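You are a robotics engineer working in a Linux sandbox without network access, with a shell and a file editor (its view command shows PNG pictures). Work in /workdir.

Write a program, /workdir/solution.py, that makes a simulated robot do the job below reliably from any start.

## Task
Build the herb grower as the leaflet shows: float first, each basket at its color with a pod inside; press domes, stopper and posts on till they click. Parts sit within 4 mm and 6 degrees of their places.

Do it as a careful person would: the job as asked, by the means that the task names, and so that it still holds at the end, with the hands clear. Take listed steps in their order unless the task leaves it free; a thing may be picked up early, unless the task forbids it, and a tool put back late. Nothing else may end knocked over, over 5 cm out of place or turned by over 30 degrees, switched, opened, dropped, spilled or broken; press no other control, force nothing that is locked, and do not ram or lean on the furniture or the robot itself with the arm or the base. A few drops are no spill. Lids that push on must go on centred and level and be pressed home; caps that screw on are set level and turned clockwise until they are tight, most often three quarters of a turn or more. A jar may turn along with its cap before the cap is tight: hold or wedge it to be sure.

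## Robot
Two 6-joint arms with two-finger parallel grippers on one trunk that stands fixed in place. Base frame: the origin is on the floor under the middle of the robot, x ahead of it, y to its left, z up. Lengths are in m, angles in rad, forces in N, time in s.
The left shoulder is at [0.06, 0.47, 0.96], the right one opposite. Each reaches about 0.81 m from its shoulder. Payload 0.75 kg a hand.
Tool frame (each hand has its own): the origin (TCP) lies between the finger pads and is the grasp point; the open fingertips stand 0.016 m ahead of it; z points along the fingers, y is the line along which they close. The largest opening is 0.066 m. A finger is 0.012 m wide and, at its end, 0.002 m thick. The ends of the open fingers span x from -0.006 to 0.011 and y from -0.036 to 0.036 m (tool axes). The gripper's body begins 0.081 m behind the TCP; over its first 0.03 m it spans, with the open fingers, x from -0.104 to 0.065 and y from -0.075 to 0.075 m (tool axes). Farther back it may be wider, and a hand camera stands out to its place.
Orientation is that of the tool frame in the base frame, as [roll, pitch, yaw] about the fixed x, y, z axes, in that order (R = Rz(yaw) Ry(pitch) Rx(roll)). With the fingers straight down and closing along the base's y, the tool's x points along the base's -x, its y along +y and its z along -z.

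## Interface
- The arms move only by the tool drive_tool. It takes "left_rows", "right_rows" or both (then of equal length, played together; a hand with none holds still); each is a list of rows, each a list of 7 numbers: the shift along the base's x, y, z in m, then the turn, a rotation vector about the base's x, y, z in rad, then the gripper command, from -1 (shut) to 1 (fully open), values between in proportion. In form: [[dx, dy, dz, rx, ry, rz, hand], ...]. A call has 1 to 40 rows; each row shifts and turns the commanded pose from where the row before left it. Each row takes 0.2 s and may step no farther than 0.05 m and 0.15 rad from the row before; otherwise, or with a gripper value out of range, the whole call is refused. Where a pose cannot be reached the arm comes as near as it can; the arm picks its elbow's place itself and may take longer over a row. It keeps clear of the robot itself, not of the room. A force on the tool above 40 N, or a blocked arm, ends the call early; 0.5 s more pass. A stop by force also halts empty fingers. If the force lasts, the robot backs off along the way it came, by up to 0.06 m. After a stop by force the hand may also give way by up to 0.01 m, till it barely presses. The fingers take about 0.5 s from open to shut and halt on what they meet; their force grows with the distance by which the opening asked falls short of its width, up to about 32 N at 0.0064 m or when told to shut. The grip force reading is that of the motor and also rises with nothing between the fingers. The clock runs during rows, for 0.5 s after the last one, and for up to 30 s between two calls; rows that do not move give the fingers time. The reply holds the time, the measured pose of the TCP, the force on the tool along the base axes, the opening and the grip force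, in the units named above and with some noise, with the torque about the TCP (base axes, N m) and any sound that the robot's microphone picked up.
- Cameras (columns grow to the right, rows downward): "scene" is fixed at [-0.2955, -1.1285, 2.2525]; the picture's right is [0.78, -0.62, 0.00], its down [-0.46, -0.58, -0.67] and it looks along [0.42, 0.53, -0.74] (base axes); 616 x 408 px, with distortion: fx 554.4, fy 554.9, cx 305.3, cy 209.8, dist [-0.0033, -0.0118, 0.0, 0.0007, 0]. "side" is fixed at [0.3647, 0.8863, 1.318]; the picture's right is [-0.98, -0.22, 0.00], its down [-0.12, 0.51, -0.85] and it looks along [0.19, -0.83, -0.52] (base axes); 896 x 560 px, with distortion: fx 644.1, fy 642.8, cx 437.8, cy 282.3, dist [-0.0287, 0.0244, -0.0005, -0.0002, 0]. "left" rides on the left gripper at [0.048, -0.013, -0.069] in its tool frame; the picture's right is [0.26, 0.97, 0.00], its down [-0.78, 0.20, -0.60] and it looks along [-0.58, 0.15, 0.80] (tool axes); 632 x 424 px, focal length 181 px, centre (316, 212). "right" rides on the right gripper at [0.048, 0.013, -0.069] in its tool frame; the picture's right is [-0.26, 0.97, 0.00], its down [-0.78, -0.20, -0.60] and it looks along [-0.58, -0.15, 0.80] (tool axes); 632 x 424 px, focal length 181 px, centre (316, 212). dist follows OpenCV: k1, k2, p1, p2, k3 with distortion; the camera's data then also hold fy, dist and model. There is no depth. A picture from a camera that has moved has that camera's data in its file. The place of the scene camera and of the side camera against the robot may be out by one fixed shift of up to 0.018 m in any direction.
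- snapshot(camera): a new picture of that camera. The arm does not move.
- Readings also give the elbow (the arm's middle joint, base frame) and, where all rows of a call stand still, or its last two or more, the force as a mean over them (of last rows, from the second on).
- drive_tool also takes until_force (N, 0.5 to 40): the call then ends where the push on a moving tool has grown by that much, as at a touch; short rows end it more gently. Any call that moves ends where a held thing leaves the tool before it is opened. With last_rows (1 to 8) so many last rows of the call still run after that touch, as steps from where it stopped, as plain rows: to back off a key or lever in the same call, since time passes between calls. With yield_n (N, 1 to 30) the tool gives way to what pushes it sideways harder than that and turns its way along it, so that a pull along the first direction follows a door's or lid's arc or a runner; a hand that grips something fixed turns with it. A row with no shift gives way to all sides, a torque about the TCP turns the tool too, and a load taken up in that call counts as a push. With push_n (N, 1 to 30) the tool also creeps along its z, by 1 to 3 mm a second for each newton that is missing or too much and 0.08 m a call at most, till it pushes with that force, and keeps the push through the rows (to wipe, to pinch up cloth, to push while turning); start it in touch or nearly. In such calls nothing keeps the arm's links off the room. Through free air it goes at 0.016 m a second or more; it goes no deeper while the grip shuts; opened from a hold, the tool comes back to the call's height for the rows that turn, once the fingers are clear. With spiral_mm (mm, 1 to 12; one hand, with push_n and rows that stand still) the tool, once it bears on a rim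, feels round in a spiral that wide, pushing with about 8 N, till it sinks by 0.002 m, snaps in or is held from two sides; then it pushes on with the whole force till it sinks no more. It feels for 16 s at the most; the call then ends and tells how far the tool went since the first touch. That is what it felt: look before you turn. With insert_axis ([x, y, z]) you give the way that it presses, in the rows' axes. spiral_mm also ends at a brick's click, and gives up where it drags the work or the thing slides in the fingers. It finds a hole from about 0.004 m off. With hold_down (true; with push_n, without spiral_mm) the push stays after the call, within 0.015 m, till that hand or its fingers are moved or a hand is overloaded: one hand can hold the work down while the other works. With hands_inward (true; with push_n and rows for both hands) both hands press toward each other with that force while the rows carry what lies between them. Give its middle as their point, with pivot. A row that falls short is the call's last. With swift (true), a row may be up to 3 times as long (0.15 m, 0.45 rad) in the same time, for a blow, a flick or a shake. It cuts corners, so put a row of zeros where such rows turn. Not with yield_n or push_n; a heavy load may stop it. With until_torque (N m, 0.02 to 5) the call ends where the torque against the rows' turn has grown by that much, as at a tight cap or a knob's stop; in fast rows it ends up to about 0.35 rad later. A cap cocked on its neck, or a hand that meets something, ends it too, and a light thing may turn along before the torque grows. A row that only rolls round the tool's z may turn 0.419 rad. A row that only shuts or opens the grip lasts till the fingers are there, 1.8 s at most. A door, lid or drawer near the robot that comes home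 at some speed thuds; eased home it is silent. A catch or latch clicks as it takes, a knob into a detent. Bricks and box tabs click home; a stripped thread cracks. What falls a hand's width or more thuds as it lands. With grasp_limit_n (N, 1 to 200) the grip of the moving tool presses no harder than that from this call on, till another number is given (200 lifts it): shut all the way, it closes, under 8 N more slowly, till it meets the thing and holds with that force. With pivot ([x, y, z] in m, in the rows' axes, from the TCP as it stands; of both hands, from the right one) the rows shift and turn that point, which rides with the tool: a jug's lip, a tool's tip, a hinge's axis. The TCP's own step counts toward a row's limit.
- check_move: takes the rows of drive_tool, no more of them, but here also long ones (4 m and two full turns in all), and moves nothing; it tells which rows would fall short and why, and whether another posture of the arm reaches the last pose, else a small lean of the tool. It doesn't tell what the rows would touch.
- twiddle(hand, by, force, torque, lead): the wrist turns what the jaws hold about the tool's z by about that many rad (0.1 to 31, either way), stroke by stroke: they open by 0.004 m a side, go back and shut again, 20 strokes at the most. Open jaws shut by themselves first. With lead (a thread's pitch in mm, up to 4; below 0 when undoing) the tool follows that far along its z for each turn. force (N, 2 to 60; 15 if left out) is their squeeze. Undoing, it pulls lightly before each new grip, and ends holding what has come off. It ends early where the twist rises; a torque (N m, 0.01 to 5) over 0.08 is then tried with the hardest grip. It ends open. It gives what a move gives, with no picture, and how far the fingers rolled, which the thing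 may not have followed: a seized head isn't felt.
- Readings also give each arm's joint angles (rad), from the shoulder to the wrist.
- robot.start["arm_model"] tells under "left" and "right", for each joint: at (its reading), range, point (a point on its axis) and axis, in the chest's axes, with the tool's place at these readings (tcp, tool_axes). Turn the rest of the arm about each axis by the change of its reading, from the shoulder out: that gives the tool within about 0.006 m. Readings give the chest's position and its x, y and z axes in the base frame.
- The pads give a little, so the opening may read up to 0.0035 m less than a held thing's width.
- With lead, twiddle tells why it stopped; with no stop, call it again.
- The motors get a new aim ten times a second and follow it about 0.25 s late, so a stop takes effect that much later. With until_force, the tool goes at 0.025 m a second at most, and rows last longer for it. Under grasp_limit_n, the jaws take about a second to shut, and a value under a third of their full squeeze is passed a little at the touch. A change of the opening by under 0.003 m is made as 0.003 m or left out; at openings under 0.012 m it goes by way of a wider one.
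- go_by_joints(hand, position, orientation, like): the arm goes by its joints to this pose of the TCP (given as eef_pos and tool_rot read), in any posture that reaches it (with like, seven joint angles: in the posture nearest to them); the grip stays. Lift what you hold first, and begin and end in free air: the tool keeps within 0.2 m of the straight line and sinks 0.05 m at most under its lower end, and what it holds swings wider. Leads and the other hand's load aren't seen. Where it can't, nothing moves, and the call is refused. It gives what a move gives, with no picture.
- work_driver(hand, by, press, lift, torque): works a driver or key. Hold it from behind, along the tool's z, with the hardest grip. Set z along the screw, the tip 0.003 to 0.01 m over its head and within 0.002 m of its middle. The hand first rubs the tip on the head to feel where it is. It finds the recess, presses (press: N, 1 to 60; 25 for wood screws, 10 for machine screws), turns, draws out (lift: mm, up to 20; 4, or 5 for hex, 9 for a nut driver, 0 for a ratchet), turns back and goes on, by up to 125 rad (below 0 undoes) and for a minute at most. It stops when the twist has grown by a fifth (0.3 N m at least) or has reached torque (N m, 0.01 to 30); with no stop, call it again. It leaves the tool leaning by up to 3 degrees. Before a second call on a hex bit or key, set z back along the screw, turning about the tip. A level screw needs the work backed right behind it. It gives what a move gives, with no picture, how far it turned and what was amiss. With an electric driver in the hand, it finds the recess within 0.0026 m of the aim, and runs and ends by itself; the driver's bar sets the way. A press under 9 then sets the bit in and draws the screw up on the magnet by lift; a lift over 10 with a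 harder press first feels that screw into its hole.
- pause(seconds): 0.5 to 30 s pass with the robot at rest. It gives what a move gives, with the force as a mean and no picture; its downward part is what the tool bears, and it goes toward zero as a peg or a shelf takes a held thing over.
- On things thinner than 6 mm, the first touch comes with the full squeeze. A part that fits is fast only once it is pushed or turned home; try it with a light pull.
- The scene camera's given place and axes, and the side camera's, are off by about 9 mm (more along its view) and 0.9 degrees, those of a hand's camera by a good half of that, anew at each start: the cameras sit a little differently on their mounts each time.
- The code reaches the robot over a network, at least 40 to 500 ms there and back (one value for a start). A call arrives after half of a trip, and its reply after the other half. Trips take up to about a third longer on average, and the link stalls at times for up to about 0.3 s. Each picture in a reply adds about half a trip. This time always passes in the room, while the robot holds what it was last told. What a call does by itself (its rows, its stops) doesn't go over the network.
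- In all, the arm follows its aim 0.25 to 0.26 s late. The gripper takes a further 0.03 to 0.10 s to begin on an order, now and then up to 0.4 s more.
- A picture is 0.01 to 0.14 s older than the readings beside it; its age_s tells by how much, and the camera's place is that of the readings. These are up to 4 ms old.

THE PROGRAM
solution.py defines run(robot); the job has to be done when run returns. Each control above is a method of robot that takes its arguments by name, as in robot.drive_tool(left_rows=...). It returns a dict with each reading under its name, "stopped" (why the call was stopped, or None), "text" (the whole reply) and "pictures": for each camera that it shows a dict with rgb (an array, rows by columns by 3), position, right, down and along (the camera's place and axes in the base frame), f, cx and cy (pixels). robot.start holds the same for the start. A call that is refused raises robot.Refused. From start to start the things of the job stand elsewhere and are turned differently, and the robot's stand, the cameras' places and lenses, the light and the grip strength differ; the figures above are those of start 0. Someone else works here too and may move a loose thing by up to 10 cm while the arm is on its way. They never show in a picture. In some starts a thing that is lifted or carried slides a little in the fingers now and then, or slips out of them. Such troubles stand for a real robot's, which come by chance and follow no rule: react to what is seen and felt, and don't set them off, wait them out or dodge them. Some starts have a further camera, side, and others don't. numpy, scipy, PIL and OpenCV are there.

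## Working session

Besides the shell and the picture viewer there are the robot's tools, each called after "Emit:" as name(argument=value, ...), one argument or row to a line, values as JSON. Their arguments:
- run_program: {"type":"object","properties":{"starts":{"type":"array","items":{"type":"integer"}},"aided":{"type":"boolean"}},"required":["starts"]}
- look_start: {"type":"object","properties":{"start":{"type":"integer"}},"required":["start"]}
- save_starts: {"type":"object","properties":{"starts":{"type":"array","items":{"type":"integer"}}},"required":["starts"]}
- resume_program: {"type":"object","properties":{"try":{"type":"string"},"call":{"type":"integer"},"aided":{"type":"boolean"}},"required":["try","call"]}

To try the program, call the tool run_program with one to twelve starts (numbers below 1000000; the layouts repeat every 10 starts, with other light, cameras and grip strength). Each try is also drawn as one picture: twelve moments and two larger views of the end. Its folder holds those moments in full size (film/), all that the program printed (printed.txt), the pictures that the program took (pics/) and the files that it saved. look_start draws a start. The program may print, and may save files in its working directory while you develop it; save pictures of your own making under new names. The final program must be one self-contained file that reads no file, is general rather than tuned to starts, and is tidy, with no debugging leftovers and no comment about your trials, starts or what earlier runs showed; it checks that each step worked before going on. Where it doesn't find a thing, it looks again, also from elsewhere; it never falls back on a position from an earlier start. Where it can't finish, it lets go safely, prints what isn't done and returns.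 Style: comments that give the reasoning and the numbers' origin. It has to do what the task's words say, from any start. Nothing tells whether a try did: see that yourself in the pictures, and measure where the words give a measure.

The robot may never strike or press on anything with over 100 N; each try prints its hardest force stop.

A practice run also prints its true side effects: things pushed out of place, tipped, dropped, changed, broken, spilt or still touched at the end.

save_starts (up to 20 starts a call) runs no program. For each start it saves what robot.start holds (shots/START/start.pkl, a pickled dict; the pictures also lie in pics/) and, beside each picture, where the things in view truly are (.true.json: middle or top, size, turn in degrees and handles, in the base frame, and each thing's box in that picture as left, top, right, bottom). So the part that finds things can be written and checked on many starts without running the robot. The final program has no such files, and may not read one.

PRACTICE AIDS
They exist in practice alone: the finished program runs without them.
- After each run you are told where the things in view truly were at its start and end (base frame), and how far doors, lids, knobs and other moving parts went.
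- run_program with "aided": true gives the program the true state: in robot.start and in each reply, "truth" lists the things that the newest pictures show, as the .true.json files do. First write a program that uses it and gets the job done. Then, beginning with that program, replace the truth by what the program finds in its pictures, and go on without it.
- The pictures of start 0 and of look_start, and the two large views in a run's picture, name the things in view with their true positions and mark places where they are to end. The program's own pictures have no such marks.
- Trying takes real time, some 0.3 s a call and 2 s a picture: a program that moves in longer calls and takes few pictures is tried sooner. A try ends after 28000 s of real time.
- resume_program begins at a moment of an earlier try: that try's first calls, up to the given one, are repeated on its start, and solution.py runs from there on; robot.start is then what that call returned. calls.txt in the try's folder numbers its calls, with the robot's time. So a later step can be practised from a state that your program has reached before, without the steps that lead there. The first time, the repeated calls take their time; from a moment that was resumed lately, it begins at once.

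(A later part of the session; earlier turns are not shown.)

```bash
cd /workdir && tail -28 src/b_arm.py; cat src/c_parts.py src/c_view.py src/d_calib.py src/e_fit.py
```

```text
        """Joint angles along the way that turns each joint evenly."""
        start = self.q if start is None else start
        return np.linspace(start, q, int(np.abs(q - start).max() / 0.025) + 2)[1:]

    def settle(self, target, within=1.0 * MM, tries=3):
        """Corrects the last millimetres to a pose in free air. Each move scatters by 0.7 mm."""
        for _ in range(tries):
            miss = gap(self.tool, target)
            if norm(miss[:2]) < within and abs(miss[2]) < 2 * within and norm(miss[3:]) < 12 * within:
                break
            self.follow(self.line(target), pace=0.008)

    def press(self, over, force, at):
        """Bears down with a force, at a point of the tool frame, keeping over a pose. The joints'
        commands run ahead by just what that force bends them, so that nothing pushes sideways."""
        target = shifted(over, (self.tcp[2] - over[2, 3] - 1.5 * MM) * UP)
        return self.follow(self.line(target), pace=1 * MM, free=False, push=self.give(self.q, -force * UP, at))

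    def ease(self, grip=None, **options):
        """Takes the joints' commands back to where friction alone holds the arm still."""
        self.drag = np.zeros(6)
        return self.send(np.tile(self.read - self.rest(self.read)[0], (4, 1)), grip, **options)

    def set_opening(self, width):
        self.ease(float(np.clip(2 * width / FULL_OPENING - 1, -1, 1)))

    def shut(self, force):
        self.ease(-1.0, grasp_limit_n=force)


# The kit and its two trays, as measured in close pictures. Weights are in N. Most feet have a
# 2 mm chamfer, so the lowest edge that shows lies that much above the support.
EAR_X, EAR_TOP, RIM, FLOOR, PLATE = 141, 50, 66, 6, 8
FLANGE, COLLAR, POST_PIN, POST_SHOULDER, PLUG = 43, 46, 18, 158, 8.5
CONE_TIP = -45.5            # where the line through a basket's foot and flange meets its axis
STEM_HOLE, FILL_HOLE = (103, 22), (103, -22)
BASKET_HOLES = [(x, 8) for x in (-100, -48, 4, 56)]
LABELS = [(x, -34) for x, _ in BASKET_HOLES]
RACK_HOLES = [(x, -92) for x in (-114, -38, 38, 114)]
SOCKETS = [(-50, -105), (50, -105)]
TROUGH = Shape(Slab(2, RIM, rounded(260, 110, 11), rounded(249, 99, 6)),
               Turned(ring(35.5, 30, FLOOR, 40), *STEM_HOLE),
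               *[Turned(ring(26.4, 10, 2, EAR_TOP), x) for x in (-EAR_X, EAR_X)],
               hidden=[Slab(0, FLOOR, rounded(256, 106, 9))],
               grasps=[pinch([x, y, RIM - 10], heading + flip, tilt, 10, 5.5, 24)
                       for x, y, heading in [(x, y, 0) for x in range(-100, 101, 25) for y in (-52.2, 52.2)]
                       + [(x, y, 90) for x in (-127.2, 127.2) for y in (-27, 27)]
                       for flip in (0, 180) for tilt in range(-40, 41, 10)])
# The deck is wider than the hand, so a finger goes into each of two neighbouring holes.
DECK = Shape(Slab(2, PLATE, rounded(260, 110, 11), circle(10.5, *STEM_HOLE), circle(23, *FILL_HOLE),
                  *[circle(34, *hole) for hole in BASKET_HOLES]),
             marks=[lines_at(rounded(45.5, 25.5, 0.1, *label), PLATE) for label in LABELS], weight=1.2, rests=[(0, 20)],
             grasps=[pinch([x + 26, y, 4], heading, tilt, 11, 18.5, 19, ((x + 26) / 80) ** 2)
                     for x, y in BASKET_HOLES[:3] for heading in (-90, 90) for tilt in range(-40, 41, 10)])
LAMP = Shape(Slab(2, 14, rounded(310, 40, 11), circle(9.6, -EAR_X), circle(9.6, EAR_X)), weight=1.2, rests=[(0, 20)],
             grasps=[pinch([x, 0, 7], heading, tilt, 10, 40, 16, (x / 22) ** 2)
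                     for x in range(-40, 41, 10) for heading in (0, 180) for tilt in range(-40, 41, 10)])
BASKET = Shape(Turned([(0, 0), (11.1, 0.7), (15.6, FLANGE), (21.4, FLANGE), (21.4, COLLAR), (17.4, COLLAR), (17.4, 58),
                       (14.2, 58), (13.3, FLANGE), (9, 3), (0, 3)]), rests=[(0, 8), (76, 2), (180, 2)],
               grasps=round_grasps(COLLAR + 2.5, 34.8, (FLANGE + 1.5, 42.8), (12, 26)), squeeze=12)
POD = Shape(Turned([(0, 0), (6.5, 0), (8.4, 2), (12.4, 46.5), (0, 47)]), marks=[lines_at(circle(6), 47.5)],
            rests=[(0, 6), (85, 4), (180, 4)], grasps=round_grasps(35, 24.5, (38, 24.5), (14, 20)), squeeze=6)
DOME = Shape(Turned([(0, 0), (20.1, 0)] + [(20.2 * np.cos(a), 13 + 20.2 * np.sin(a)) for a in np.arange(0, 90, 10) * DEG]
                    + [(0, 33.2)]), marks=[lines_at(circle(35.2), 0)], clear=True, rests=[(0, 6), (180, 4)],
             grasps=round_grasps(3, 41), pushes=pushes_on(32), squeeze=30)
FLOAT = Shape(Turned([(0, 0), (11.5, 0), (13.5, 2), (13.5, 20.5), (3.7, 22.5), (3.7, 84), (0, 84)]), rests=[(0, 6), (90, 2)],
              grasps=round_grasps(66, 7.4, (45, 7.4), (11, 27)), squeeze=15)
STOPPER = Shape(Turned([(0, 0), (9.8, 0), (11.7, 2), (11.7, PLUG), (14.7, PLUG), (14.7, 21), (0, 22)]),
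                rests=[(0, 4), (90, 2), (180, 4)], grasps=round_grasps(PLUG + 2, 29.4, (14, 29.4)), pushes=pushes_on(21.5))
# Tilted far back, the camera would look down the post and not see how it sits in the fingers.
POST = Shape(Turned([(0, 0), (4.3, 0), (4.3, POST_PIN), (7.4, POST_PIN), (7.4, POST_SHOULDER), (4.2, POST_SHOULDER),
                     (4.2, 172.5), (2.5, 174.5), (0, 174.5)]), weight=0.5, rests=[(0, 6), (90, 2)],
             grasps=round_grasps(110, 14.8, (100, 14.8), back=10), pushes=pushes_on(POST_SHOULDER + 2.5, 8.4))
LEAFLET = Shape(Slab(-2, 0, rounded(306, 422, 0.1, 153)))       # it stands at 61 degrees
SMALL_TRAY = Shape(Slab(0, 8, rounded(330, 250, 14)),
                   Slab(50, 54, rounded(310, 52, 0.1, 0, -92), *[circle(34, *hole) for hole in RACK_HOLES]),
                   *[Turned(ring(32, 21, 8, 22), x, -22) for x, _ in RACK_HOLES],
                   hidden=[Slab(8, 50, rounded(6, 52, 0.1, x, -92)) for x in (-152, 152)])
LARGE_TRAY = Shape(Slab(0, 8, rounded(330, 250, 14)), *[Turned(ring(23, 11, 8, 25.5), *socket) for socket in SOCKETS],
                   hidden=[Slab(8, 20, rounded(8, 180, 0.1, x, 20)) for x in (-107, 107)])


# ---------------------------------------------------------------- pictures

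# A finger's blade and its root, as fitted to their outline in the hand camera's pictures: corners
# in tool x, y beyond the pad, and tool z.
FINGER = [np.array(corners) * MM for corners in (
    [(x, y, 16.8) for x in (-1.7, 9) for y in (-1, 2.7)] + [(-22, 3.5, -42), (23, 2, -32), (19, 24.5, -35)],
    [(-20, 4, -42), (-16, 11, -91), (39, 3, -66), (19, -1, -36), (24, 12, -43), (22.5, 34, -40), (36, 12, -68), (-14, 47, -72)])]

# Colours as measured in pictures, against the camera's white: the logarithms of red/green, of
# blue/green and of the brightness, then how far each varies with the shading.
PAINTS = {"white": (0.0, -0.01, -0.15, 0.035, 0.035, 0.2), "grey": (-0.015, 0.045, -0.72, 0.03, 0.03, 0.3),
          "clear": (-0.09, 0.04, -0.5, 0.03, 0.03, 0.2), "table": (0.155, -0.135, -1.0, 0.045, 0.045, 0.25),
          "peat": (0.28, -0.22, -1.4, 0.05, 0.05, 0.35), "bamboo": (0.14, -0.34, -0.31, 0.05, 0.07, 0.15),
          "cork": (0.27, -0.38, -0.7, 0.06, 0.07, 0.3), "orange": (0.68, -0.65, -1.06, 0.15, 0.15, 0.3),
          "green": (-0.48, -0.62, -1.4, 0.18, 0.25, 0.6), "purple": (0.3, 0.65, -1.25, 0.13, 0.22, 0.6),
          "yellow": (0.22, -0.9, -0.9, 0.11, 0.25, 0.55), "red": (1.0, -0.03, -1.45, 0.33, 0.12, 0.6),
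          "blue": (-0.42, 0.45, -1.15, 0.12, 0.12, 0.55), "other": (0.0, 0.0, -1.5, 0.6, 0.6, 1.2)}
LIT_TRAY = (-0.025, 0.048, -0.58)           # the open part of a tray, likewise


def hue_of(rgb):
    shade = np.log(np.asarray(rgb, np.float32) + 8)
    return shade @ np.float32([[1, 0, 1 / 3], [-1, -1, 1 / 3], [0, 1, 1 / 3]])


class View:
    """A hand camera's picture, with the joint readings that it was taken at."""

    def __init__(self, arm, picture, read):
        self.arm, self.read, self.opening = arm, read, arm.opening
        self.rgb = np.ascontiguousarray(picture["rgb"][..., :3])
        self.f, self.centre = picture["f"], np.array([picture["cx"], picture["cy"]]) - 0.5
        self.labels = self.labelled = None
        self.update()

    def tone(self):
        """On a log scale a step counts the same in light and shade. Colour counts double, as the
        clear domes differ from the tray in little else."""
        shade = np.log(self.rgb.astype(np.float32) + 30)
        return 2 * shade - shade.mean(-1, keepdims=True)

    def update(self):
        self.tool = self.arm.fk(self.read + self.arm.errors[:6])
        self.camera = self.arm.camera_at(self.read, self.arm.errors)
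        self.eye = self.camera[:3, 3]
        self.clear = np.zeros(self.rgb.shape[:2], np.uint8)
        self.clear[2:-2, 2:-2] = 1
        for piece, side in itertools.product(FINGER, (1, -1)):
            corners = (piece + [0, self.opening / 2, 0]) * [1, side, 1]
            pixels = np.clip(self.project(carry(self.tool, corners))[0], -2e4, 2e4)
            cv2.fillConvexPoly(self.clear, cv2.convexHull(np.int32(pixels)), 0)

    def from_tool(self):
        """The same picture in the tool's frame, where a held post keeps its place. Its top stands in
        front of the fingers, so they mask nothing."""
        view = copy.copy(self)
        view.tool, view.camera = pose(), inverse(self.tool) @ self.camera
        view.eye, view.clear = view.camera[:3, 3], np.pad(np.ones_like(self.clear[2:-2, 2:-2]), 2)
        return view

    def shows(self, paints):
        """Whether each pixel's likeliest paint is one of these."""
        if self.labelled is not self.arm.paints:
            hue = hue_of(cv2.GaussianBlur(self.rgb, (3, 3), 0))
            costs = [cv2.transform(np.square(hue - p[:3]), 0.5 / np.square([p[3:]])) + np.log(p[3:]).sum() for p in self.arm.paints]
            self.labels, self.labelled = np.argmin(costs, 0).astype(np.uint8), self.arm.paints
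            self.labels[(self.rgb.min(-1) > 215) & (self.rgb.max(-1) > 250)] = list(PAINTS).index("white")
        return np.isin(list(PAINTS), paints)[self.labels]

    def project(self, points):
        """Pixels and depths of points."""
        local = (points - self.eye) @ self.camera[:3, :3]
        depth = np.maximum(local[..., 2], 1e-6)
        return self.centre + self.f * local[..., :2] / depth[..., None], depth

    def rays(self, pixels):
        flat = (np.asarray(pixels, float) - self.centre) / self.f
        return unit(np.concatenate([flat, np.ones_like(flat[..., :1])], -1) @ self.camera[:3, :3].T)

    def at(self, image, pixels):
        """An image's nearest values at pixels; those outside it take the border's."""
        column = np.clip(pixels[..., 0] + 0.5, 0, image.shape[1] - 1).astype(int)
        return image[np.clip(pixels[..., 1] + 0.5, 0, image.shape[0] - 1).astype(int), column]

    def unhidden(self, points, things):
        """Which points no thing stands in front of."""
        steps = np.r_[np.arange(1, 30, 2), np.arange(30, 340, 4)] * MM
        toward, seen = unit(self.eye - points), np.ones(len(points), bool)
        for thing in things:
            # Most things are nowhere near the sight lines, and of the others only the box needs walking through.
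            near = np.flatnonzero(seen & (norm(np.cross(thing.middle - points, toward)) < thing.shape.radius))
            if len(near):
                start, along = carry(inverse(thing.pose), points[near]), toward[near] @ thing.pose[:3, :3] + 1e-12
                ends = np.sort((thing.shape.box[:, None] - start) / along, 0)
                enter, leave = np.maximum(ends[0].max(1), 0), np.minimum(ends[1].min(1), norm(self.eye - points[near]))
                far = enter[:, None] + steps[steps < (leave - enter).max()]
                ray, k = np.nonzero(far < leave[:, None])
                seen[near[ray[thing.shape.distance(start[ray] + far[ray, k, None] * along[ray]) < -0.3 * MM]]] = False
        return seen

    def edges(self, thing, others):
        """The thing's edges that this picture can show: their points, and the normals of the planes
        through them and the eye."""
        rows = thing.shape.edges(place(inverse(thing.pose), self.eye))
        points = carry(thing.pose, rows[:, :3])
        planes = np.cross(rows[:, 3:] @ thing.pose[:3, :3].T, unit(points - self.eye))
        pixels, depth = self.project(points)
        keep = (self.at(self.clear, pixels) > 0) & (depth > 0.03) & (norm(planes) > 0.2)
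        keep[keep] = self.unhidden(points[keep], [other for other in others if other is not thing] + [thing] * (not thing.shape.clear))
        return points[keep], unit(planes[keep])

    def steps_near(self, points, planes, reach):
        """Looks across each edge for a step in the picture, about reach pixels to either side.
        Returns how far off it is (pixels), how sure it is (0 to 1), and pixels per metre there."""
        pixels, depth = self.project(points)
        across = (planes @ self.camera[:3, :3])[:, :2]
        scale, across = self.f / depth / norm(across), unit(across)
        offsets = np.arange(-int(4 * reach + 4), int(4 * reach + 5)) / 2
        line = pixels[:, None] + offsets[:, None] * across[:, None]
        beside = (across[:, ::-1] * [1, -1])[:, None]
        tone = sum(cv2.remap(self.tone, np.float32(line + k * beside), None, cv2.INTER_LINEAR) for k in (-1, 0, 1)) / 3
        step = norm(tone[:, 3:] - tone[:, :-3]) * (self.at(self.clear, line[:, 3:]) & self.at(self.clear, line[:, :-3]))
        before, here, after, offsets = step[:, :-2], step[:, 1:-1], step[:, 2:], offsets[2:-3] + 0.25
        # Grain makes steps of about 0.03; from 0.1 on a step is surely an edge.
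        sure = ((here > before) & (here >= after) & (before > 0) & (after > 0)) * here ** 2 / (here ** 2 + 0.07 ** 2)
        best = (sure * here ** 0.3 * np.exp(-0.5 * (offsets / reach) ** 2)).argmax(1)
        before, here, after, sure = (a[np.arange(len(best)), best] for a in (before, here, after, sure))
        return offsets[best] + 0.25 * (after - before) / np.maximum(2 * here - before - after, 1e-6) * (sure > 0), sure, scale


# ---------------------------------------------------------------- calibration

# How large an arm's errors may be by the robot's description: six joint offsets, the shift and turn
# of the camera on the hand, the shift of the shoulder.
ARM_ERRORS = np.array([0.015, 0.007, 0.007, 0.04, 0.03, 0.05] + [5 * MM] * 3 + [0.4 * DEG] * 3 + [1.2 * MM] * 3)
# Points on the edges that outline a finger's end, as fitted to pictures: tool x, y beyond the pad, tool z.
BLADE = MM * np.vstack([np.linspace((-1.66, -0.12, 13.08), (-15, 3.52, -25), 8), np.linspace((0.46, -0.29, 15.11), (3.29, -0.26, 15.16), 3),
                        np.linspace((8.33, 2.5, 14.89), (13.01, 12.32, -8), 8)])


def features(view):
    """Rays (camera axes) and descriptors of a picture's corners, leaving out the black fingers."""
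    grey = cv2.cvtColor(view.rgb, cv2.COLOR_RGB2GRAY)
    fingers = cv2.morphologyEx((grey < 28).astype(np.uint8), cv2.MORPH_OPEN, np.ones((7, 7)))
    sift = cv2.SIFT_create(1500, contrastThreshold=0.015, enable_precise_upscale=True)
    points, looks = sift.detectAndCompute(grey, 1 - cv2.dilate(fingers, np.ones((15, 15))))
    if len(points) < 20:
        return np.zeros((0, 3)), np.zeros((0, 128))
    flat = (np.array([p.pt for p in points]) - view.centre) / view.f
    return np.c_[flat, np.ones(len(flat))], np.sqrt(looks / looks.sum(1, keepdims=True))


def tracks_of(views):
    """Corners that are seen in several pictures: each sighting's picture, corner number and ray."""
    found = [features(view) for view in views]
    first = np.cumsum([0] + [len(rays) for rays, _ in found])
    links = []
    for i, j in itertools.combinations(range(len(views)), 2):
        (rays_i, looks_i), (rays_j, looks_j) = found[i], found[j]
        if min(len(rays_i), len(rays_j)) == 0 or views[i].camera[:3, 2] @ views[j].camera[:3, 2] < 0.3:
            continue
        alike = looks_i @ looks_j.T
        second, best = np.sqrt(np.maximum(2 - 2 * np.partition(alike, -2, 1)[:, -2:], 0)).T
        match = alike.argmax(1)
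        mine = np.flatnonzero((best < 0.75 * second) & (alike.argmax(0)[match] == np.arange(len(match))))
        if len(mine) >= 12:
            _, agree = cv2.findEssentialMat(rays_i[mine, :2], rays_j[match[mine], :2], np.eye(3),
                                            cv2.USAC_MAGSAC, 0.999, 0.8 / views[i].f)
            if agree is not None and agree.sum() >= 12:
                mine = mine[agree.ravel() > 0]
                links.append(np.c_[first[i] + mine, first[j] + match[mine]])
    if not links:
        raise Trouble("the pictures have nothing in common")
    links = np.vstack(links)
    graph = coo_matrix((np.ones(len(links)), links.T), shape=(first[-1],) * 2)
    corner = connected_components(graph, directed=False)[1]
    picture = np.repeat(np.arange(len(views)), np.diff(first))
    pictures_each = np.bincount(np.unique(np.c_[corner, picture], axis=0)[:, 0])
    keep = ((pictures_each == np.bincount(corner)) & (pictures_each >= 2))[corner]
    return picture[keep], np.unique(corner[keep], return_inverse=True)[1], np.vstack([r for r, _ in found])[keep]


def finger_outline(views):
    """Signed distances (pixels) from the fingers' outline: they are what stays dark in all pictures."""
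    grey = np.percentile([cv2.cvtColor(view.rgb, cv2.COLOR_RGB2GRAY) for view in views], 80, axis=0)
    _, patches, sizes, _ = cv2.connectedComponentsWithStats(np.uint8(grey > 0.4 * np.percentile(grey, 75)))
    around = np.uint8(patches == 1 + sizes[1:, cv2.CC_STAT_AREA].argmax())
    away = cv2.distanceTransform(around, cv2.DIST_L2, 5) - cv2.distanceTransform(1 - around, cv2.DIST_L2, 5)
    return cv2.GaussianBlur(away + 0.5 - around, (0, 0), 0.8)


def calibrate(arms, views):
    """Finds each arm's errors. The outline of the open fingers tells how the camera sits on the hand,
    and what the pictures have in common tells the rest (a bundle adjustment)."""
    picture, corner, rays = tracks_of(views)
    count, f = corner.max() + 1, views[0].f
    reads = np.array([view.read for view in views])
    each = [[view for view in views if view.arm is arm] for arm in arms]
    outlines = [finger_outline(own) for own in each]
    blades = np.vstack([(BLADE + [0, FULL_OPENING / 2, 0]) * [1, side, 1] for side in (1, -1)])

    def cameras(x):
        T = np.zeros((len(views), 4, 4))
        for arm, errors in zip(arms, x.reshape(-1, 15) * ARM_ERRORS):
            mine = np.array([view.arm is arm for view in views])
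            T[mine] = arm.camera_at(reads[mine], errors)
        return T[picture]

    def off_outline(x):
        misses = []
        for arm, (view, *_), outline, errors in zip(arms, each, outlines, x.reshape(-1, 15) * ARM_ERRORS):
            local = carry(inverse(nudged(arm.stated_mount, errors[6:12])), blades)
            pixels = view.centre + view.f * local[:, :2] / local[:, 2:]
            misses.append(map_coordinates(outline, pixels.T[::-1], order=1, mode="nearest"))
        return np.concatenate(misses)

    def summed(values):
        total = np.zeros((count,) + values.shape[1:])
        np.add.at(total, corner, values)
        return total

    def misfit(T, places):
        local = ((places[corner] - T[:, :3, 3])[:, None] @ T[:, :3, :3])[:, 0]
        return f * (local[:, :2] / np.maximum(local[:, 2:], 0.02) - rays[:, :2]), local[:, 2]

    x, weight = np.zeros(15 * len(arms)), np.ones(len(picture))
    for trust in np.geomspace(10, 0.35, 14):        # pixels; beyond it a sighting counts less and less
        T = cameras(x)
        along = unit((T[:, :3, :3] @ rays[..., None])[..., 0])
        across, depth = np.eye(3) - along[:, :, None] * along[:, None, :], np.ones(len(picture))
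        for _ in range(2):                          # where the rays meet, near ones counting more
            A = across * ((weight + 1e-6) / np.maximum(depth, 0.05) ** 2)[:, None, None]
            places = np.linalg.solve(summed(A) + 1e-9 * np.eye(3), summed(A @ T[:, :3, 3:]))[..., 0]
            error, depth = misfit(T, places)
        usable = summed(1.0 * ((depth < 0.06) | (depth > 5)))[corner] == 0
        weight = usable / (1 + (norm(error) / trust) ** 2) ** 2
        w = np.sqrt(weight)[:, None, None] / trust
        by_x = w * np.stack([misfit(cameras(x + d), places)[0] - error for d in 1e-4 * np.eye(len(x))], -1) / 1e-4
        by_place = w * np.stack([misfit(T, places + d)[0] - error for d in 1e-6 * np.eye(3)], -1) / 1e-6
        # The corners' own places are eliminated from the equations (Schur complement).
        J = np.concatenate([by_x, w * error[..., None]], -1)
        mixed = summed(by_place.transpose(0, 2, 1) @ J)
        own = np.linalg.solve(summed(by_place.transpose(0, 2, 1) @ by_place) + 1e-3 * np.eye(3), mixed)
        H = np.einsum("nai,naj->ij", J, J) - np.einsum("nai,naj->ij", mixed, own)
        miss = off_outline(x)
        J = np.c_[np.stack([off_outline(x + d) - miss for d in 0.02 * np.eye(len(x))], -1) / 0.02, miss]
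        # Neighbouring sightings share their errors, so they count a quarter.
        H = H / 4 + J.T @ (J / (1 + (miss[:, None] / (3 * trust)) ** 2))
        x = x - np.linalg.solve(H[:-1, :-1] + np.eye(len(x)), H[:-1, -1] + x)
    global DOUBT; DOUBT = np.tile(ARM_ERRORS, len(arms))[:, None] * np.linalg.cholesky(np.linalg.inv(H[:-1, :-1] + np.eye(len(x))))  #dev
    say('calibrated', x.reshape(-1, 15) * ARM_ERRORS * 1000, np.median(norm(error[usable])), 'outline', miss.std(), np.bincount([views[k].arm is arms[1] for k in picture]))  #dev
    for arm, errors in zip(arms, x.reshape(-1, 15) * ARM_ERRORS):
        arm.errors = errors
    for view in views:
        view.update()


# ---------------------------------------------------------------- fitting shapes to pictures

def fit(thing, views, spread, others=(), reaches=(4, 3, 2, 1.5, 1, 1), shake=0.5 * MM):
    """Moves a thing till its edges lie on the pictures' steps, and returns the share of them that do.
    The spread says how far it may be from where it was: a matrix whose columns are such steps.
    Shake is how far each camera may be from its reckoned place."""
    start, size = thing.pose, spread.shape[1]
    x = np.zeros(size)                      # in units of the spread
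    for reach in reaches:
        H, g, found, sought = np.eye(size), x.copy(), 0, 5
        for view in views:
            points, planes = view.edges(thing, others)
            if len(points) < 5:
                continue
            # A step of reach beyond the first is a pixel, or 1.5 mm where that is more.
            wide = 1 + (reach - 1) * np.clip(1.5 * MM * view.f / np.median(view.project(points)[1]), 1, 4)
            off, sure, scale = view.steps_near(points, planes, wide)
            # Edge points less than 4 pixels apart share their errors and count as one.
            crowd = np.minimum(1, scale * 2.5 * MM / 4)
            weight = crowd * sure / (1 + (off / (0.6 * wide)) ** 2) / (0.5 ** 2 + (0.3 * MM * scale) ** 2)
            # Blur and round corners make a thing look up to a pixel larger or smaller all round, just as
            # if it were nearer or farther. That and the shake are each picture's own unknowns.
            swell = planes @ unit(points.mean(0) - view.eye)
            swell *= (0.7 + 0.2 * MM * scale) / max(swell.std(), 1e-3)
            J = np.c_[scale[:, None] * np.c_[planes, np.cross(points - start[:3, 3], planes)] @ spread, off]
            own = np.c_[scale[:, None] * planes * shake, swell]
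            mixed = own.T @ (weight[:, None] * J)
            A = J.T @ (weight[:, None] * J) - mixed.T @ np.linalg.solve(own.T @ (weight[:, None] * own) + np.eye(4), mixed)
            H, g = H + A[:-1, :-1], g - A[:-1, -1]
            found, sought = found + (crowd * sure * (np.abs(off) < 0.8 + 0.4 * MM * scale)).sum(), sought + crowd.sum()
        x -= np.linalg.solve(H, g)
        thing.pose = nudged(start, spread @ x)
    return found / sought


def fit_post(post, views, spread, others=(), shake=0.5 * MM):
    """Fits a post, and returns a score and the share of its edges that fit. Its long sides fit however
    far it slides or tips toward the camera, so the edges of its lower pin, its foot and its tip count extra."""
    score = edges = fit(post, views, spread, others, (3, 2, 1.5, 1, 1), shake)
    for view in views:
        points, planes = view.edges(post, others)
        if len(points):
            off, sure, scale = view.steps_near(points, planes, 1)
            good = sure ** 2 * np.exp(-(off / (0.8 + 0.2 * MM * scale)) ** 2)
            part = np.digitize(carry(inverse(post.pose), points)[:, 2] / MM, (POST_PIN + 0.5, 50, 171))
            score += np.bincount(part, good, 4) / (np.bincount(part, None, 4) + 2) @ (1, 0.4, 0, 0.7) / len(views)
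    return score, edges
```

```bash
cd /workdir && cat src/e_find.py src/f_room.py
```

```text
# ---------------------------------------------------------------- finding things

CELL = 3 * MM


def white_of(views):
    """What a camera makes of white: the brightest 3 % of its pixels show the trough, lamp or leaflet.
    The cast is taken from those that are not overexposed."""
    def brightest(colours):
        return hue_of(np.median(colours[colours.min(1) >= np.percentile(colours.min(1), 97)], 0))

    colours = np.vstack([view.rgb[view.clear > 0][::7] for view in views])
    return np.append(brightest(colours[colours.max(1) < 245])[:2], brightest(colours)[2])


def paints_of(views, tray):
    """The paints as the camera that took these pictures sees them. A dome differs from the tray by less
    than white can be judged, so once the small tray is found, both are reckoned from its own colour."""
    paints, white = np.float32(list(PAINTS.values())), white_of(views)
    paints[:, :3] += white
    if tray.pose is not None:
        points, colours = carry(tray.pose, grid((-0.15, -0.05), (0.15, 0.115), 8 * MM, 8 * MM).reshape(-1, 3)), []
        for view in views:
            pixels, depth = view.project(points)
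            colours += list(view.at(view.rgb, pixels[(view.at(view.clear, pixels) > 0) & (depth > 0.03) & (depth < 0.45)]))
        if len(colours) > 100:
            paints[np.isin(list(PAINTS), ["grey", "clear"]), :3] += np.median(hue_of(colours), 0) - white - LIT_TRAY
    return paints


def votes(views, paints, points):
    """For each point, the share of the pictures that show one of the paints there; near ones count more."""
    agree, total = 0, 0.3
    for view in views:
        pixels, depth = view.project(points)
        weight = view.at(view.clear, pixels) * (depth > 0.03) * 0.3 / np.maximum(norm(points - view.eye), 0.2)
        agree, total = agree + weight * view.at(view.shows(paints), pixels), total + weight
    return agree / total


def grid(low, high, z, cell=CELL):
    x, y = np.meshgrid(np.arange(low[0], high[0], cell), np.arange(low[1], high[1], cell), indexing="ij")
    return np.stack([x, y, 0 * x + z], -1)


def stencil(thing, z):
    """A level cut through a thing: above 0 within its outline, below 0 in a band around it."""
    half = CELL * np.ceil(thing.shape.radius / CELL + 5)
    solid = thing.distance(grid((-half, -half), (half + CELL / 2,) * 2, z)) < 1 * MM
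    inside = np.zeros(solid.shape, np.uint8)
    cv2.drawContours(inside, cv2.findContours(np.uint8(solid), cv2.RETR_EXTERNAL, cv2.CHAIN_APPROX_NONE)[0], -1, 1, -1)
    away = cv2.distanceTransform(1 - inside, cv2.DIST_L2, 5)
    band = (away > 1) & (away < 5.5)
    return np.float32(inside / max(inside.sum(), 1) - band / max(band.sum(), 1))


def guesses(thing, views, table, low, high, places):
    """Poses at which the thing's outline holds much of its paint and little lies around it."""
    shape, ways, scores = thing.shape, [], []
    for lean, support in shape.rests:
        model = thing.at(shape.resting((table + support) * UP, lean))
        if shape.round:
            heights = table + support + np.ptp(carry(model.pose, shape.skin)[:, 2]) * np.array([0.3, 0.6, 0.88])
        else:
            heights = table + support + np.array([1 * MM, shape.solids[0].top - 1 * MM])
        layers = [(np.float32(votes(views, thing.paints, grid(low, high, z))), stencil(model, z)) for z in heights]
        yaws = np.arange(0.0, 360, 4 if not shape.round else 15 if np.sin(lean) > 0.1 else 360)
        ways.append(np.array([shape.resting(support * UP, lean, yaw * DEG) for yaw in yaws]))
        scores.append(np.array([np.mean([matched(share, cut, yaw) for share, cut in layers], 0) for yaw in yaws]))
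    spots, found = grid(low, high, table), []
    best = np.max([own.max(0) for own in scores], 0)
    for _ in range(places):
        if best.max() < 0.05:
            break
        apart = 0.7 * min(shape.radius, 0.045) if shape.round else 0.07
        near = norm(spots - spots[np.unravel_index(best.argmax(), best.shape)]) < apart
        best[near] = 0
        # Paint tells poorly which end is which, so each way of resting there gets its chance.
        for own_ways, own in zip(ways, scores):
            here = own[:, near]
            way, spot = np.unravel_index(np.argsort(-here, axis=None)[:60 * len(here)], here.shape)
            poses = shifted(own_ways[way], spots[near][spot])
            merit = here[way, spot] - (overhang(thing, poses, views) if shape.round else 0)
            for _ in range(4 if shape.round else 2):
                if np.isfinite(merit.max()):
                    found.append(poses[merit.argmax()])
                    axis = 2 if shape.round else 0
                    merit[poses[:, :3, axis] @ found[-1][:3, axis] > np.cos(25 * DEG if shape.round else 1.5)] = -np.inf
    return found


def matched(share, cut, yaw):
    turned = cv2.warpAffine(cut, cv2.getRotationMatrix2D((len(cut) // 2,) * 2, yaw, 1), cut.shape)
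    return cv2.filter2D(share, -1, turned, borderType=cv2.BORDER_CONSTANT)


def overhang(thing, poses, views):
    """How far the thing would stick out of its paint at each pose, in mm on average. Only the table's
    paint is surely behind it; any other may be something in front, and counts half."""
    points = carry(poses, thing.shape.skin[::len(thing.shape.skin) // 50 + 1])
    near, total = showing(thing.at(poses[0]), views)[:8], 0
    for view in near:
        pixels, depth = view.project(points)
        away = cv2.distanceTransform(np.uint8(~view.shows(thing.paints)), cv2.DIST_L2, 3)
        off = np.minimum(view.at(away, pixels) * depth / view.f / MM, 5) * view.at(view.clear, pixels)
        total += (off * (0.5 + 0.5 * view.at(view.shows(["table"]), pixels))).mean(1) / len(near)
    return total


def spread(thing, shift, height, lean, yaw):
    """How far a thing may be off (mm and degrees), turning about its middle; a post about its foot."""
    S = np.diag([shift * MM, shift * MM, height * MM, lean * DEG, lean * DEG, yaw * DEG])
    if thing.shape is not POST or lean_of(thing.pose) > 30 * DEG:
        S[:3, 3:] = np.cross(S[3:, 3:].T, thing.pose[:3, 3] - thing.middle).T
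    return S


def likeness(thing, views, others):
    """How well the thing's outline and the patch of its paint overlap in the pictures, 0 to 1."""
    if not thing.paints:
        return 0.3              # bare metal mirrors its surroundings; its edges alone have to tell
    radius, paints = thing.shape.radius, thing.paints
    trays = [other.distance(thing.middle[None], 1)[0] for other in others if other.shape in (SMALL_TRAY, LARGE_TRAY)]
    if thing.shape.clear and trays and min(trays) > 0.03:
        paints = paints + ["grey"]          # on anything darker than the tray a dome looks like the tray
    across, depths = np.linspace(-1.15, 1.15, 15) * radius, np.arange(-radius, radius, 3 * MM)
    both, either = 0, 5
    for view in views:
        sight = unit(thing.middle - view.eye)
        u = unit(np.cross(sight, view.camera[:3, 1] + view.camera[:3, 0]))
        points = (thing.middle + across[:, None, None] * u + across[:, None] * np.cross(sight, u)).reshape(-1, 3)
        pixels, depth = view.project(points)
        seen = (view.at(view.clear, pixels) > 0) & (depth > 0.03)
        if seen.any():
            walk = points[seen, None] + depths[:, None] * unit(points[seen] - view.eye)[:, None]
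            solid = thing.distance(walk, 0) < 0
            covered, painted = solid.any(1), view.at(view.shows(paints), pixels[seen])
            first = np.where(covered[:, None], walk[np.arange(len(walk)), solid.argmax(1)], points[seen])
            counts = view.unhidden(first, others)
            both, either = both + (covered & painted)[counts].sum(), either + (covered | painted)[counts].sum()
    return both / either


def showing(thing, views):
    """The pictures that show some of the thing, the nearest first."""
    points = carry(thing.pose, thing.shape.skin)
    views = [view for view in views if view.at(view.clear, view.project(points)[0]).mean() > (0.3 if thing.shape.round else 0.12)]
    return sorted(views, key=lambda view: norm(view.eye - thing.middle))


def ranked(thing, poses, views, others, rough=True):
    """The thing fitted from each of the poses, as (score, edges, paint, thing), the best first."""
    trials = []
    for T in poses:
        trial = thing.at(T)
        near = showing(trial, views)[:12]
        if trial.shape.round:
            loose = spread(trial, 5, 4, 4, 10) if 0.5 < lean_of(T) < 2.6 else spread(trial, 6, 6, 3, 3)
            edges = fit(trial, near, loose, others, (4, 3, 2, 1.5, 1))
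        else:
            # Reaching far, a fit would use height and lean to put two parallel edges on one step.
            if rough:
                fit(trial, near, spread(trial, 6, 0.2, 0.02, 3), others, (6, 5, 4, 3, 2))
            edges = fit(trial, near, spread(trial, 3, 1.5, 0.4, 1.5), others, (2, 2, 1.5, 1, 1))
        paint = likeness(trial, near, others)
        skin = carry(trial.pose, trial.shape.skin) + 4 * MM * UP          # clear of what it stands on
        # Where pictures leave it open, a thing is rather as it was than not, and rather not upside down.
        belief = 1.12 if T is thing.pose else 0.88 if lean_of(T) > 2.6 else 1
        if not any((other.distance(skin) < -2 * MM).mean() > 0.15
                   or other.shape is trial.shape and norm(other.middle - trial.middle) < 14 * MM for other in others):
            trials.append((belief * edges * (paint + 0.2), edges, paint, trial))
    return sorted(trials, key=lambda trial: -trial[0])


def tipped(thing):
    """Poses of a standing thing that leans, as on a tray's edge or a seat's rim."""
    return [pose(thing.middle, turn(2, heading) @ turn(1, lean * DEG)) @ pose(-thing.shape.middle)
            for lean in (14, 28) for heading in HEADINGS[::3]]


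def on_edge(thing, others):
    """Whether a small thing stands partly on a tray and partly beside it."""
    trays = [other for other in others if other.shape in (SMALL_TRAY, LARGE_TRAY)]
    return any(abs(tray.shape.solids[0].section(x, y)) < thing.shape.box[1, 0] and z < thing.shape.middle[2] + 0.02
               for tray in trays for x, y, z in [place(inverse(tray.pose), thing.middle)])


def second_thoughts(thing, trials, views, others):
    """A fit stays near where it began, so unless nearly all edges were found the best trial is tried again.
    A standing thing is tipped, if there is a reason why it might lean. A long thing is slid along its long
    edges, which fit anywhere, and then, as long as that helps, moved each way by the 5 mm between its edges."""
    def tried(poses, rough):
        return sorted(trials + ranked(trials[0][3], poses, views, others, rough), key=lambda trial: -trial[0])

    if not trials or trials[0][1] > 0.8:
        return trials
    best = trials[0][3]
    if best.shape.round:
        may_lean = lean_of(best.pose) < 40 * DEG and best.shape is not POST and (thing.askew or on_edge(best, others))
        return tried(tipped(best) if may_lean else [], True)
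    trials = tried([best.pose @ pose([side * far * MM, 0, 0]) for far in (0, 12, 25, 38, 51) for side in (1, -1)][1:], True)
    kicks = [(5, 0, 0, 0, 0, 0), (0, 4, 0, 0, 0, 0), (0, 0, 0, 0, 0, 2)]
    if best.shape in (DECK, LAMP):              # these may lie askew on their seats
        kicks += [(0, 0, 6, 0, 0, 0), (0, 0, 0, 4, 0, 0), (0, 0, 0, 10, 0, 0), (0, 0, 0, 0, 2.5, 0), (0, 0, 0, 0, 6, 0)]
    kicks = nudged(pose(), np.vstack([np.zeros(6), kicks, np.negative(kicks)]) * np.repeat([MM, DEG], 3))
    for _ in range(4):
        before, T = trials[0][1], trials[0][3].pose
        if best.shape is TROUGH and thing.pose is not None:
            T = pose([*T[:2, 3], thing.pose[2, 3]], turn(2, heading_of(T)))
        if before < 0.85:
            trials = tried(T @ kicks, False)
        if trials[0][1] < before + 0.02:
            break
    return trials


def lying_posts(views, room, post, low, high):
    """A post mirrors what is round it, so a lying one is found by its two long sides alone: in the
    pictures laid flat at the height of its axis, on the table, on a tray or across a tray's edge."""
    cell, found = 1.5 * MM, []
    sides = np.zeros((2, 101, 101), np.float32)
    sides[0, 5:-5, 45], sides[1, 5:-5, 55] = 1 / 91, 1 / 91
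    for height in room.table + np.array([7.4, 11.4, 15.4]) * MM:
        spots, runs, total = grid(low, high, height, cell), 0, 0.3
        for view in views:
            pixels, depth = view.project(spots)
            flat = cv2.remap(view.tone, np.float32(pixels), None, cv2.INTER_LINEAR)
            step = cv2.Sobel(flat, -1, 0, 1) + 1j * cv2.Sobel(flat, -1, 1, 0)
            weight = view.at(view.clear, pixels) * (depth > 0.03) * (0.2 / norm(spots - view.eye)) ** 2
            # Squared, a step's direction is the same from dark to light as from light to dark.
            runs, total = runs + weight * (step ** 2).sum(-1) / ((np.abs(step) ** 2).sum(-1) + 0.3 ** 2), total + weight
        runs *= (room.distance(spots + 3 * MM * UP, [post]) > 1 * MM) / total
        for yaw in range(0, 180, 3):
            along = np.float32(-(runs * np.exp(-2j * yaw * DEG)).real)
            both = np.minimum(*(matched(along, side, yaw) for side in sides))
            found.append((both.max(), spots.reshape(-1, 3)[both.argmax()], yaw * DEG))
    return [pose(spot, turn(2, yaw) @ turn(1, 90 * DEG)) @ pose(slide * MM * UP - POST.middle)
            for _, spot, yaw in sorted(found, key=lambda one: -one[0])[:10] for slide in range(-24, 25, 8)]


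def black_end_up(post, views):
    """A post's pose, turned end over end if its top pin, which is black, seems to be the paler one."""
    pins = carry(post.pose, np.array([[5, 9, 13], [162, 166, 170]]).reshape(-1, 1) * MM * UP)
    foot, top = sum(view.at(view.tone, view.project(pins)[0]).reshape(2, -1).mean(1) for view in showing(post, views)[:5])
    return post.pose if top < foot else post.pose @ pose(176 * MM * UP, turn(0, np.pi))


def leaflet_guesses(views, table):
    """Poses of the leaning card at which it is white just inside its foot and sides, and not just outside."""
    x, y, yaw = (a.ravel() for a in np.meshgrid(np.arange(0.6, 1, 0.012), np.arange(-0.3, 0.45, 0.024), np.arange(-42, 43, 6) * DEG))
    poses = pose(np.c_[x, y, 0 * x + table], turn(2, yaw) @ turn(1, -61 * DEG))
    rim = [[(inward, y, 0) for y in np.linspace(-180, 180, 9)]
           + [(x, side * (211 - inward), 0) for x in (40, 110, 180) for side in (1, -1)] for inward in (12, -12)]
    inside, outside = (votes(views, ["white"], carry(poses, np.array(points) * MM)).mean(1) for points in rim)
    return poses[np.argsort(outside - inside)[:3]]


# ---------------------------------------------------------------- moving among things

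TABLE = 0.74                # the worktop's nominal height; it is measured again after the survey
HEADINGS = np.arange(-180, 180, 15) * DEG


def hand_spheres(opening, side):
    """The hand as spheres in the tool frame (rows of x, y, z and radius), from its outline in pictures."""
    rows = []
    for z in (15, 12, 8, 3, -3, -10, -19, -30, -44, -61):
        radius = np.interp(z, (-72, -40, 16), (12, 9.5, 1))
        back, front = np.interp(z, (-40, 16), (-23, -1.5)), np.interp(z, (-40, 16), (28, 6.5))
        rows += [(x, y * (opening / MM / 2 + radius), z, radius)
                 for x in np.linspace(back + radius, front - radius, 3) for y in (1, -1)]
    rows += [(x, y * (opening / MM / 2 + 24), z, 13) for x in (-4, 12) for y in (1, -1) for z in (-49, -66)]
    rows += [(x, y, -85, 14) for x in (-10, 13) for y in range(-63, 64, 21)]            # the fingers' rail
    rows += [(52, -13 * side, -80, 18), (35, -13 * side, -100, 20)]                     # camera
    rows += [(x, y, -115, 24) for x in (-102, -80, -50) for y in (-8, 8)]               # bracket
    rows += [(-15, 0, z, 32) for z in (-120, -150, -180, -205)]                         # motor and wrist
    return np.array(rows) * MM


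class Room:
    """What stands on the table, and the ways round it."""

    def __init__(self):
        self.table = TABLE
        self.things = []
        self.work = []          # the trough and what is mounted on it
        self.stands = []        # the seats that can hold a post upright

    def move_work(self, before, after):
        for thing in self.work:
            thing.pose = after @ inverse(before) @ thing.pose

    def distance(self, points, without=(), table=True):
        """Distances from points to the nearest thing, good up to 5 cm."""
        flat = points.reshape(-1, 3)
        distance = flat[:, 2] - self.table if table else np.ones(len(flat))
        for thing in self.things:
            if thing not in without:
                near = norm(flat - thing.middle) < thing.shape.radius + 0.05
                if near.any():
                    distance[near] = np.minimum(distance[near], thing.distance(flat[near], 0.05))
        return distance.reshape(points.shape[:-1])

    def clearance(self, arm, q, opening, without=(), loaded=False, table=True):
        """The least distance of the arm, and if loaded of what it holds, from all else."""
        T, joints, _ = arm.links(q)
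        spheres = hand_spheres(opening, arm.side)
        if loaded and arm.held:
            spheres = np.vstack([spheres, np.c_[carry(arm.hold, arm.held.shape.skin), 0 * arm.held.shape.skin[:, 0]]])
        share = np.linspace(0, 1, 6)[:, None]
        forearm = joints[..., 2:3, :] * share + joints[..., 3:4, :] * (1 - share)
        points = np.concatenate([carry(T, spheres[:, :3]), forearm], -2)
        return (self.distance(points, [*without, arm.held], table) - np.r_[spheres[:, 3], [0.035] * 6]).min(-1)

    def way(self, arm, goal, opening):
        """Paths from where the arm is to joint angles: the shortest that keeps 15 mm from everything.
        Where it must, the hand rises, and draws in toward the shoulder to be able to."""
        def raised(q, height, inward):
            T = arm.fk(q)
            home = unit((arm.shoulder - T[:3, 3]) * [1, 1, 0])
            options = arm.ik(shifted(T, max(0, height - T[2, 3]) * UP + home * (inward + np.arange(0, 0.2, 0.01))[:, None]))
            return options[np.argmax(arm.slack(options) > 0)]

        ends = self.clearance(arm, np.array([arm.q, goal]), opening, loaded=True)
        best, best_score = None, -np.inf
        for inward, height in itertools.product((0, 0.06, 0.14), self.table + np.arange(0, 0.38, 0.04)):
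            up, down = raised(arm.q, height, inward), raised(goal, height, inward)
            paths = [arm.line(arm.fk(up)), arm.swing(down, up), arm.line(arm.fk(goal), arm.fk(down))]
            q = np.vstack(paths)
            if arm.slack(q).min() < min(0, arm.slack(arm.q)) - 0.03 or np.abs(np.diff(q, axis=0)).max() > 0.2:
                continue
            # Near its ends a way need not be freer than they are.
            tcp = arm.fk(q)[:, :3, 3]
            wanted = np.minimum(15 * MM, (ends - 1.5 * MM + 0.2 * norm(tcp[:, None] - tcp[[0, -1]])).min(1))
            spare = min(0, (self.clearance(arm, q, opening, loaded=True) - wanted).min())
            score = 100 * spare - norm(np.diff(tcp, axis=0)).sum()
            if score > best_score:
                best, best_score, best_spare = [path for path in paths if len(path) > 1] or paths[-1:], score, spare
            if spare == 0:
                break
        if best is None or best_spare < -6 * MM:
            raise Trouble(f"there is no free way for the {arm.name} arm")
        return best

    def travel(self, arm, target):
        # Empty fingers take the opening last asked for as they set out.
        paths = self.way(arm, arm.ik(target), arm.opening if arm.held else (arm.grip + 1) / 2 * FULL_OPENING)
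        stop = arm.follow(*paths, pace=0.03 if arm.held else 0.045)
        if stop:
            raise Trouble(f"the {arm.name} arm was stopped on its way ({stop})")

    def lookouts(self, arm, point, distance):
        """Tool poses that show a point in the clear top of the picture from about a distance."""
        heading, tilt, far = (a.ravel() for a in np.meshgrid(HEADINGS, np.arange(-15, 50, 15) * DEG, distance * np.array([1, 1.3])))
        R = tool_axes(heading, tilt)
        sight = R @ arm.stated_mount[:3, :3] @ unit(np.array([0, -0.62, 1]))
        T = pose(point - far[:, None] * sight - R @ arm.stated_mount[:3, 3], R)
        keep = arm.slack(arm.ik(T)) > 0.03
        keep[keep] = self.clearance(arm, arm.ik(T[keep]), arm.opening, loaded=True) > 0.025
        return T[keep], sight[keep], far[keep]

    def in_sight(self, arm, T, thing):
        """The points of a thing's edges that a picture from a tool pose would show."""
        others = [other.at(T @ arm.hold) if other is arm.held else other for other in self.things]
        return arm.imagine(T).edges(thing, others)[0]

    def look_at(self, arm, thing, distance, earlier=()):
        """A picture that shows much of a thing, from a side that the earlier pictures did not show."""
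        T, sight, far = self.lookouts(arm, thing.middle, distance)
        if not len(T):
            raise Trouble(f"the {arm.name} hand cannot look at the {thing.name}")
        score = -0.12 * np.abs(arm.ik(T) - arm.q).max(-1) - 3 * far - 0.3 * norm(sight[:, :2])
        if earlier:
            score += np.min([norm(sight - unit(thing.middle - view.eye)) + 0.15 * norm(T[:, :3, 0] - view.tool[:3, 0])
                             for view in earlier], axis=0)
        best = np.argsort(-score)[:30 if thing.shape.round else 90]
        shown = np.array([len(self.in_sight(arm, T[k], thing)) for k in best])
        self.travel(arm, T[best[np.argmax(score[best] + (1 if thing.shape.round else 3) * shown / (shown.max() + 1))]])
        return arm.look()
```

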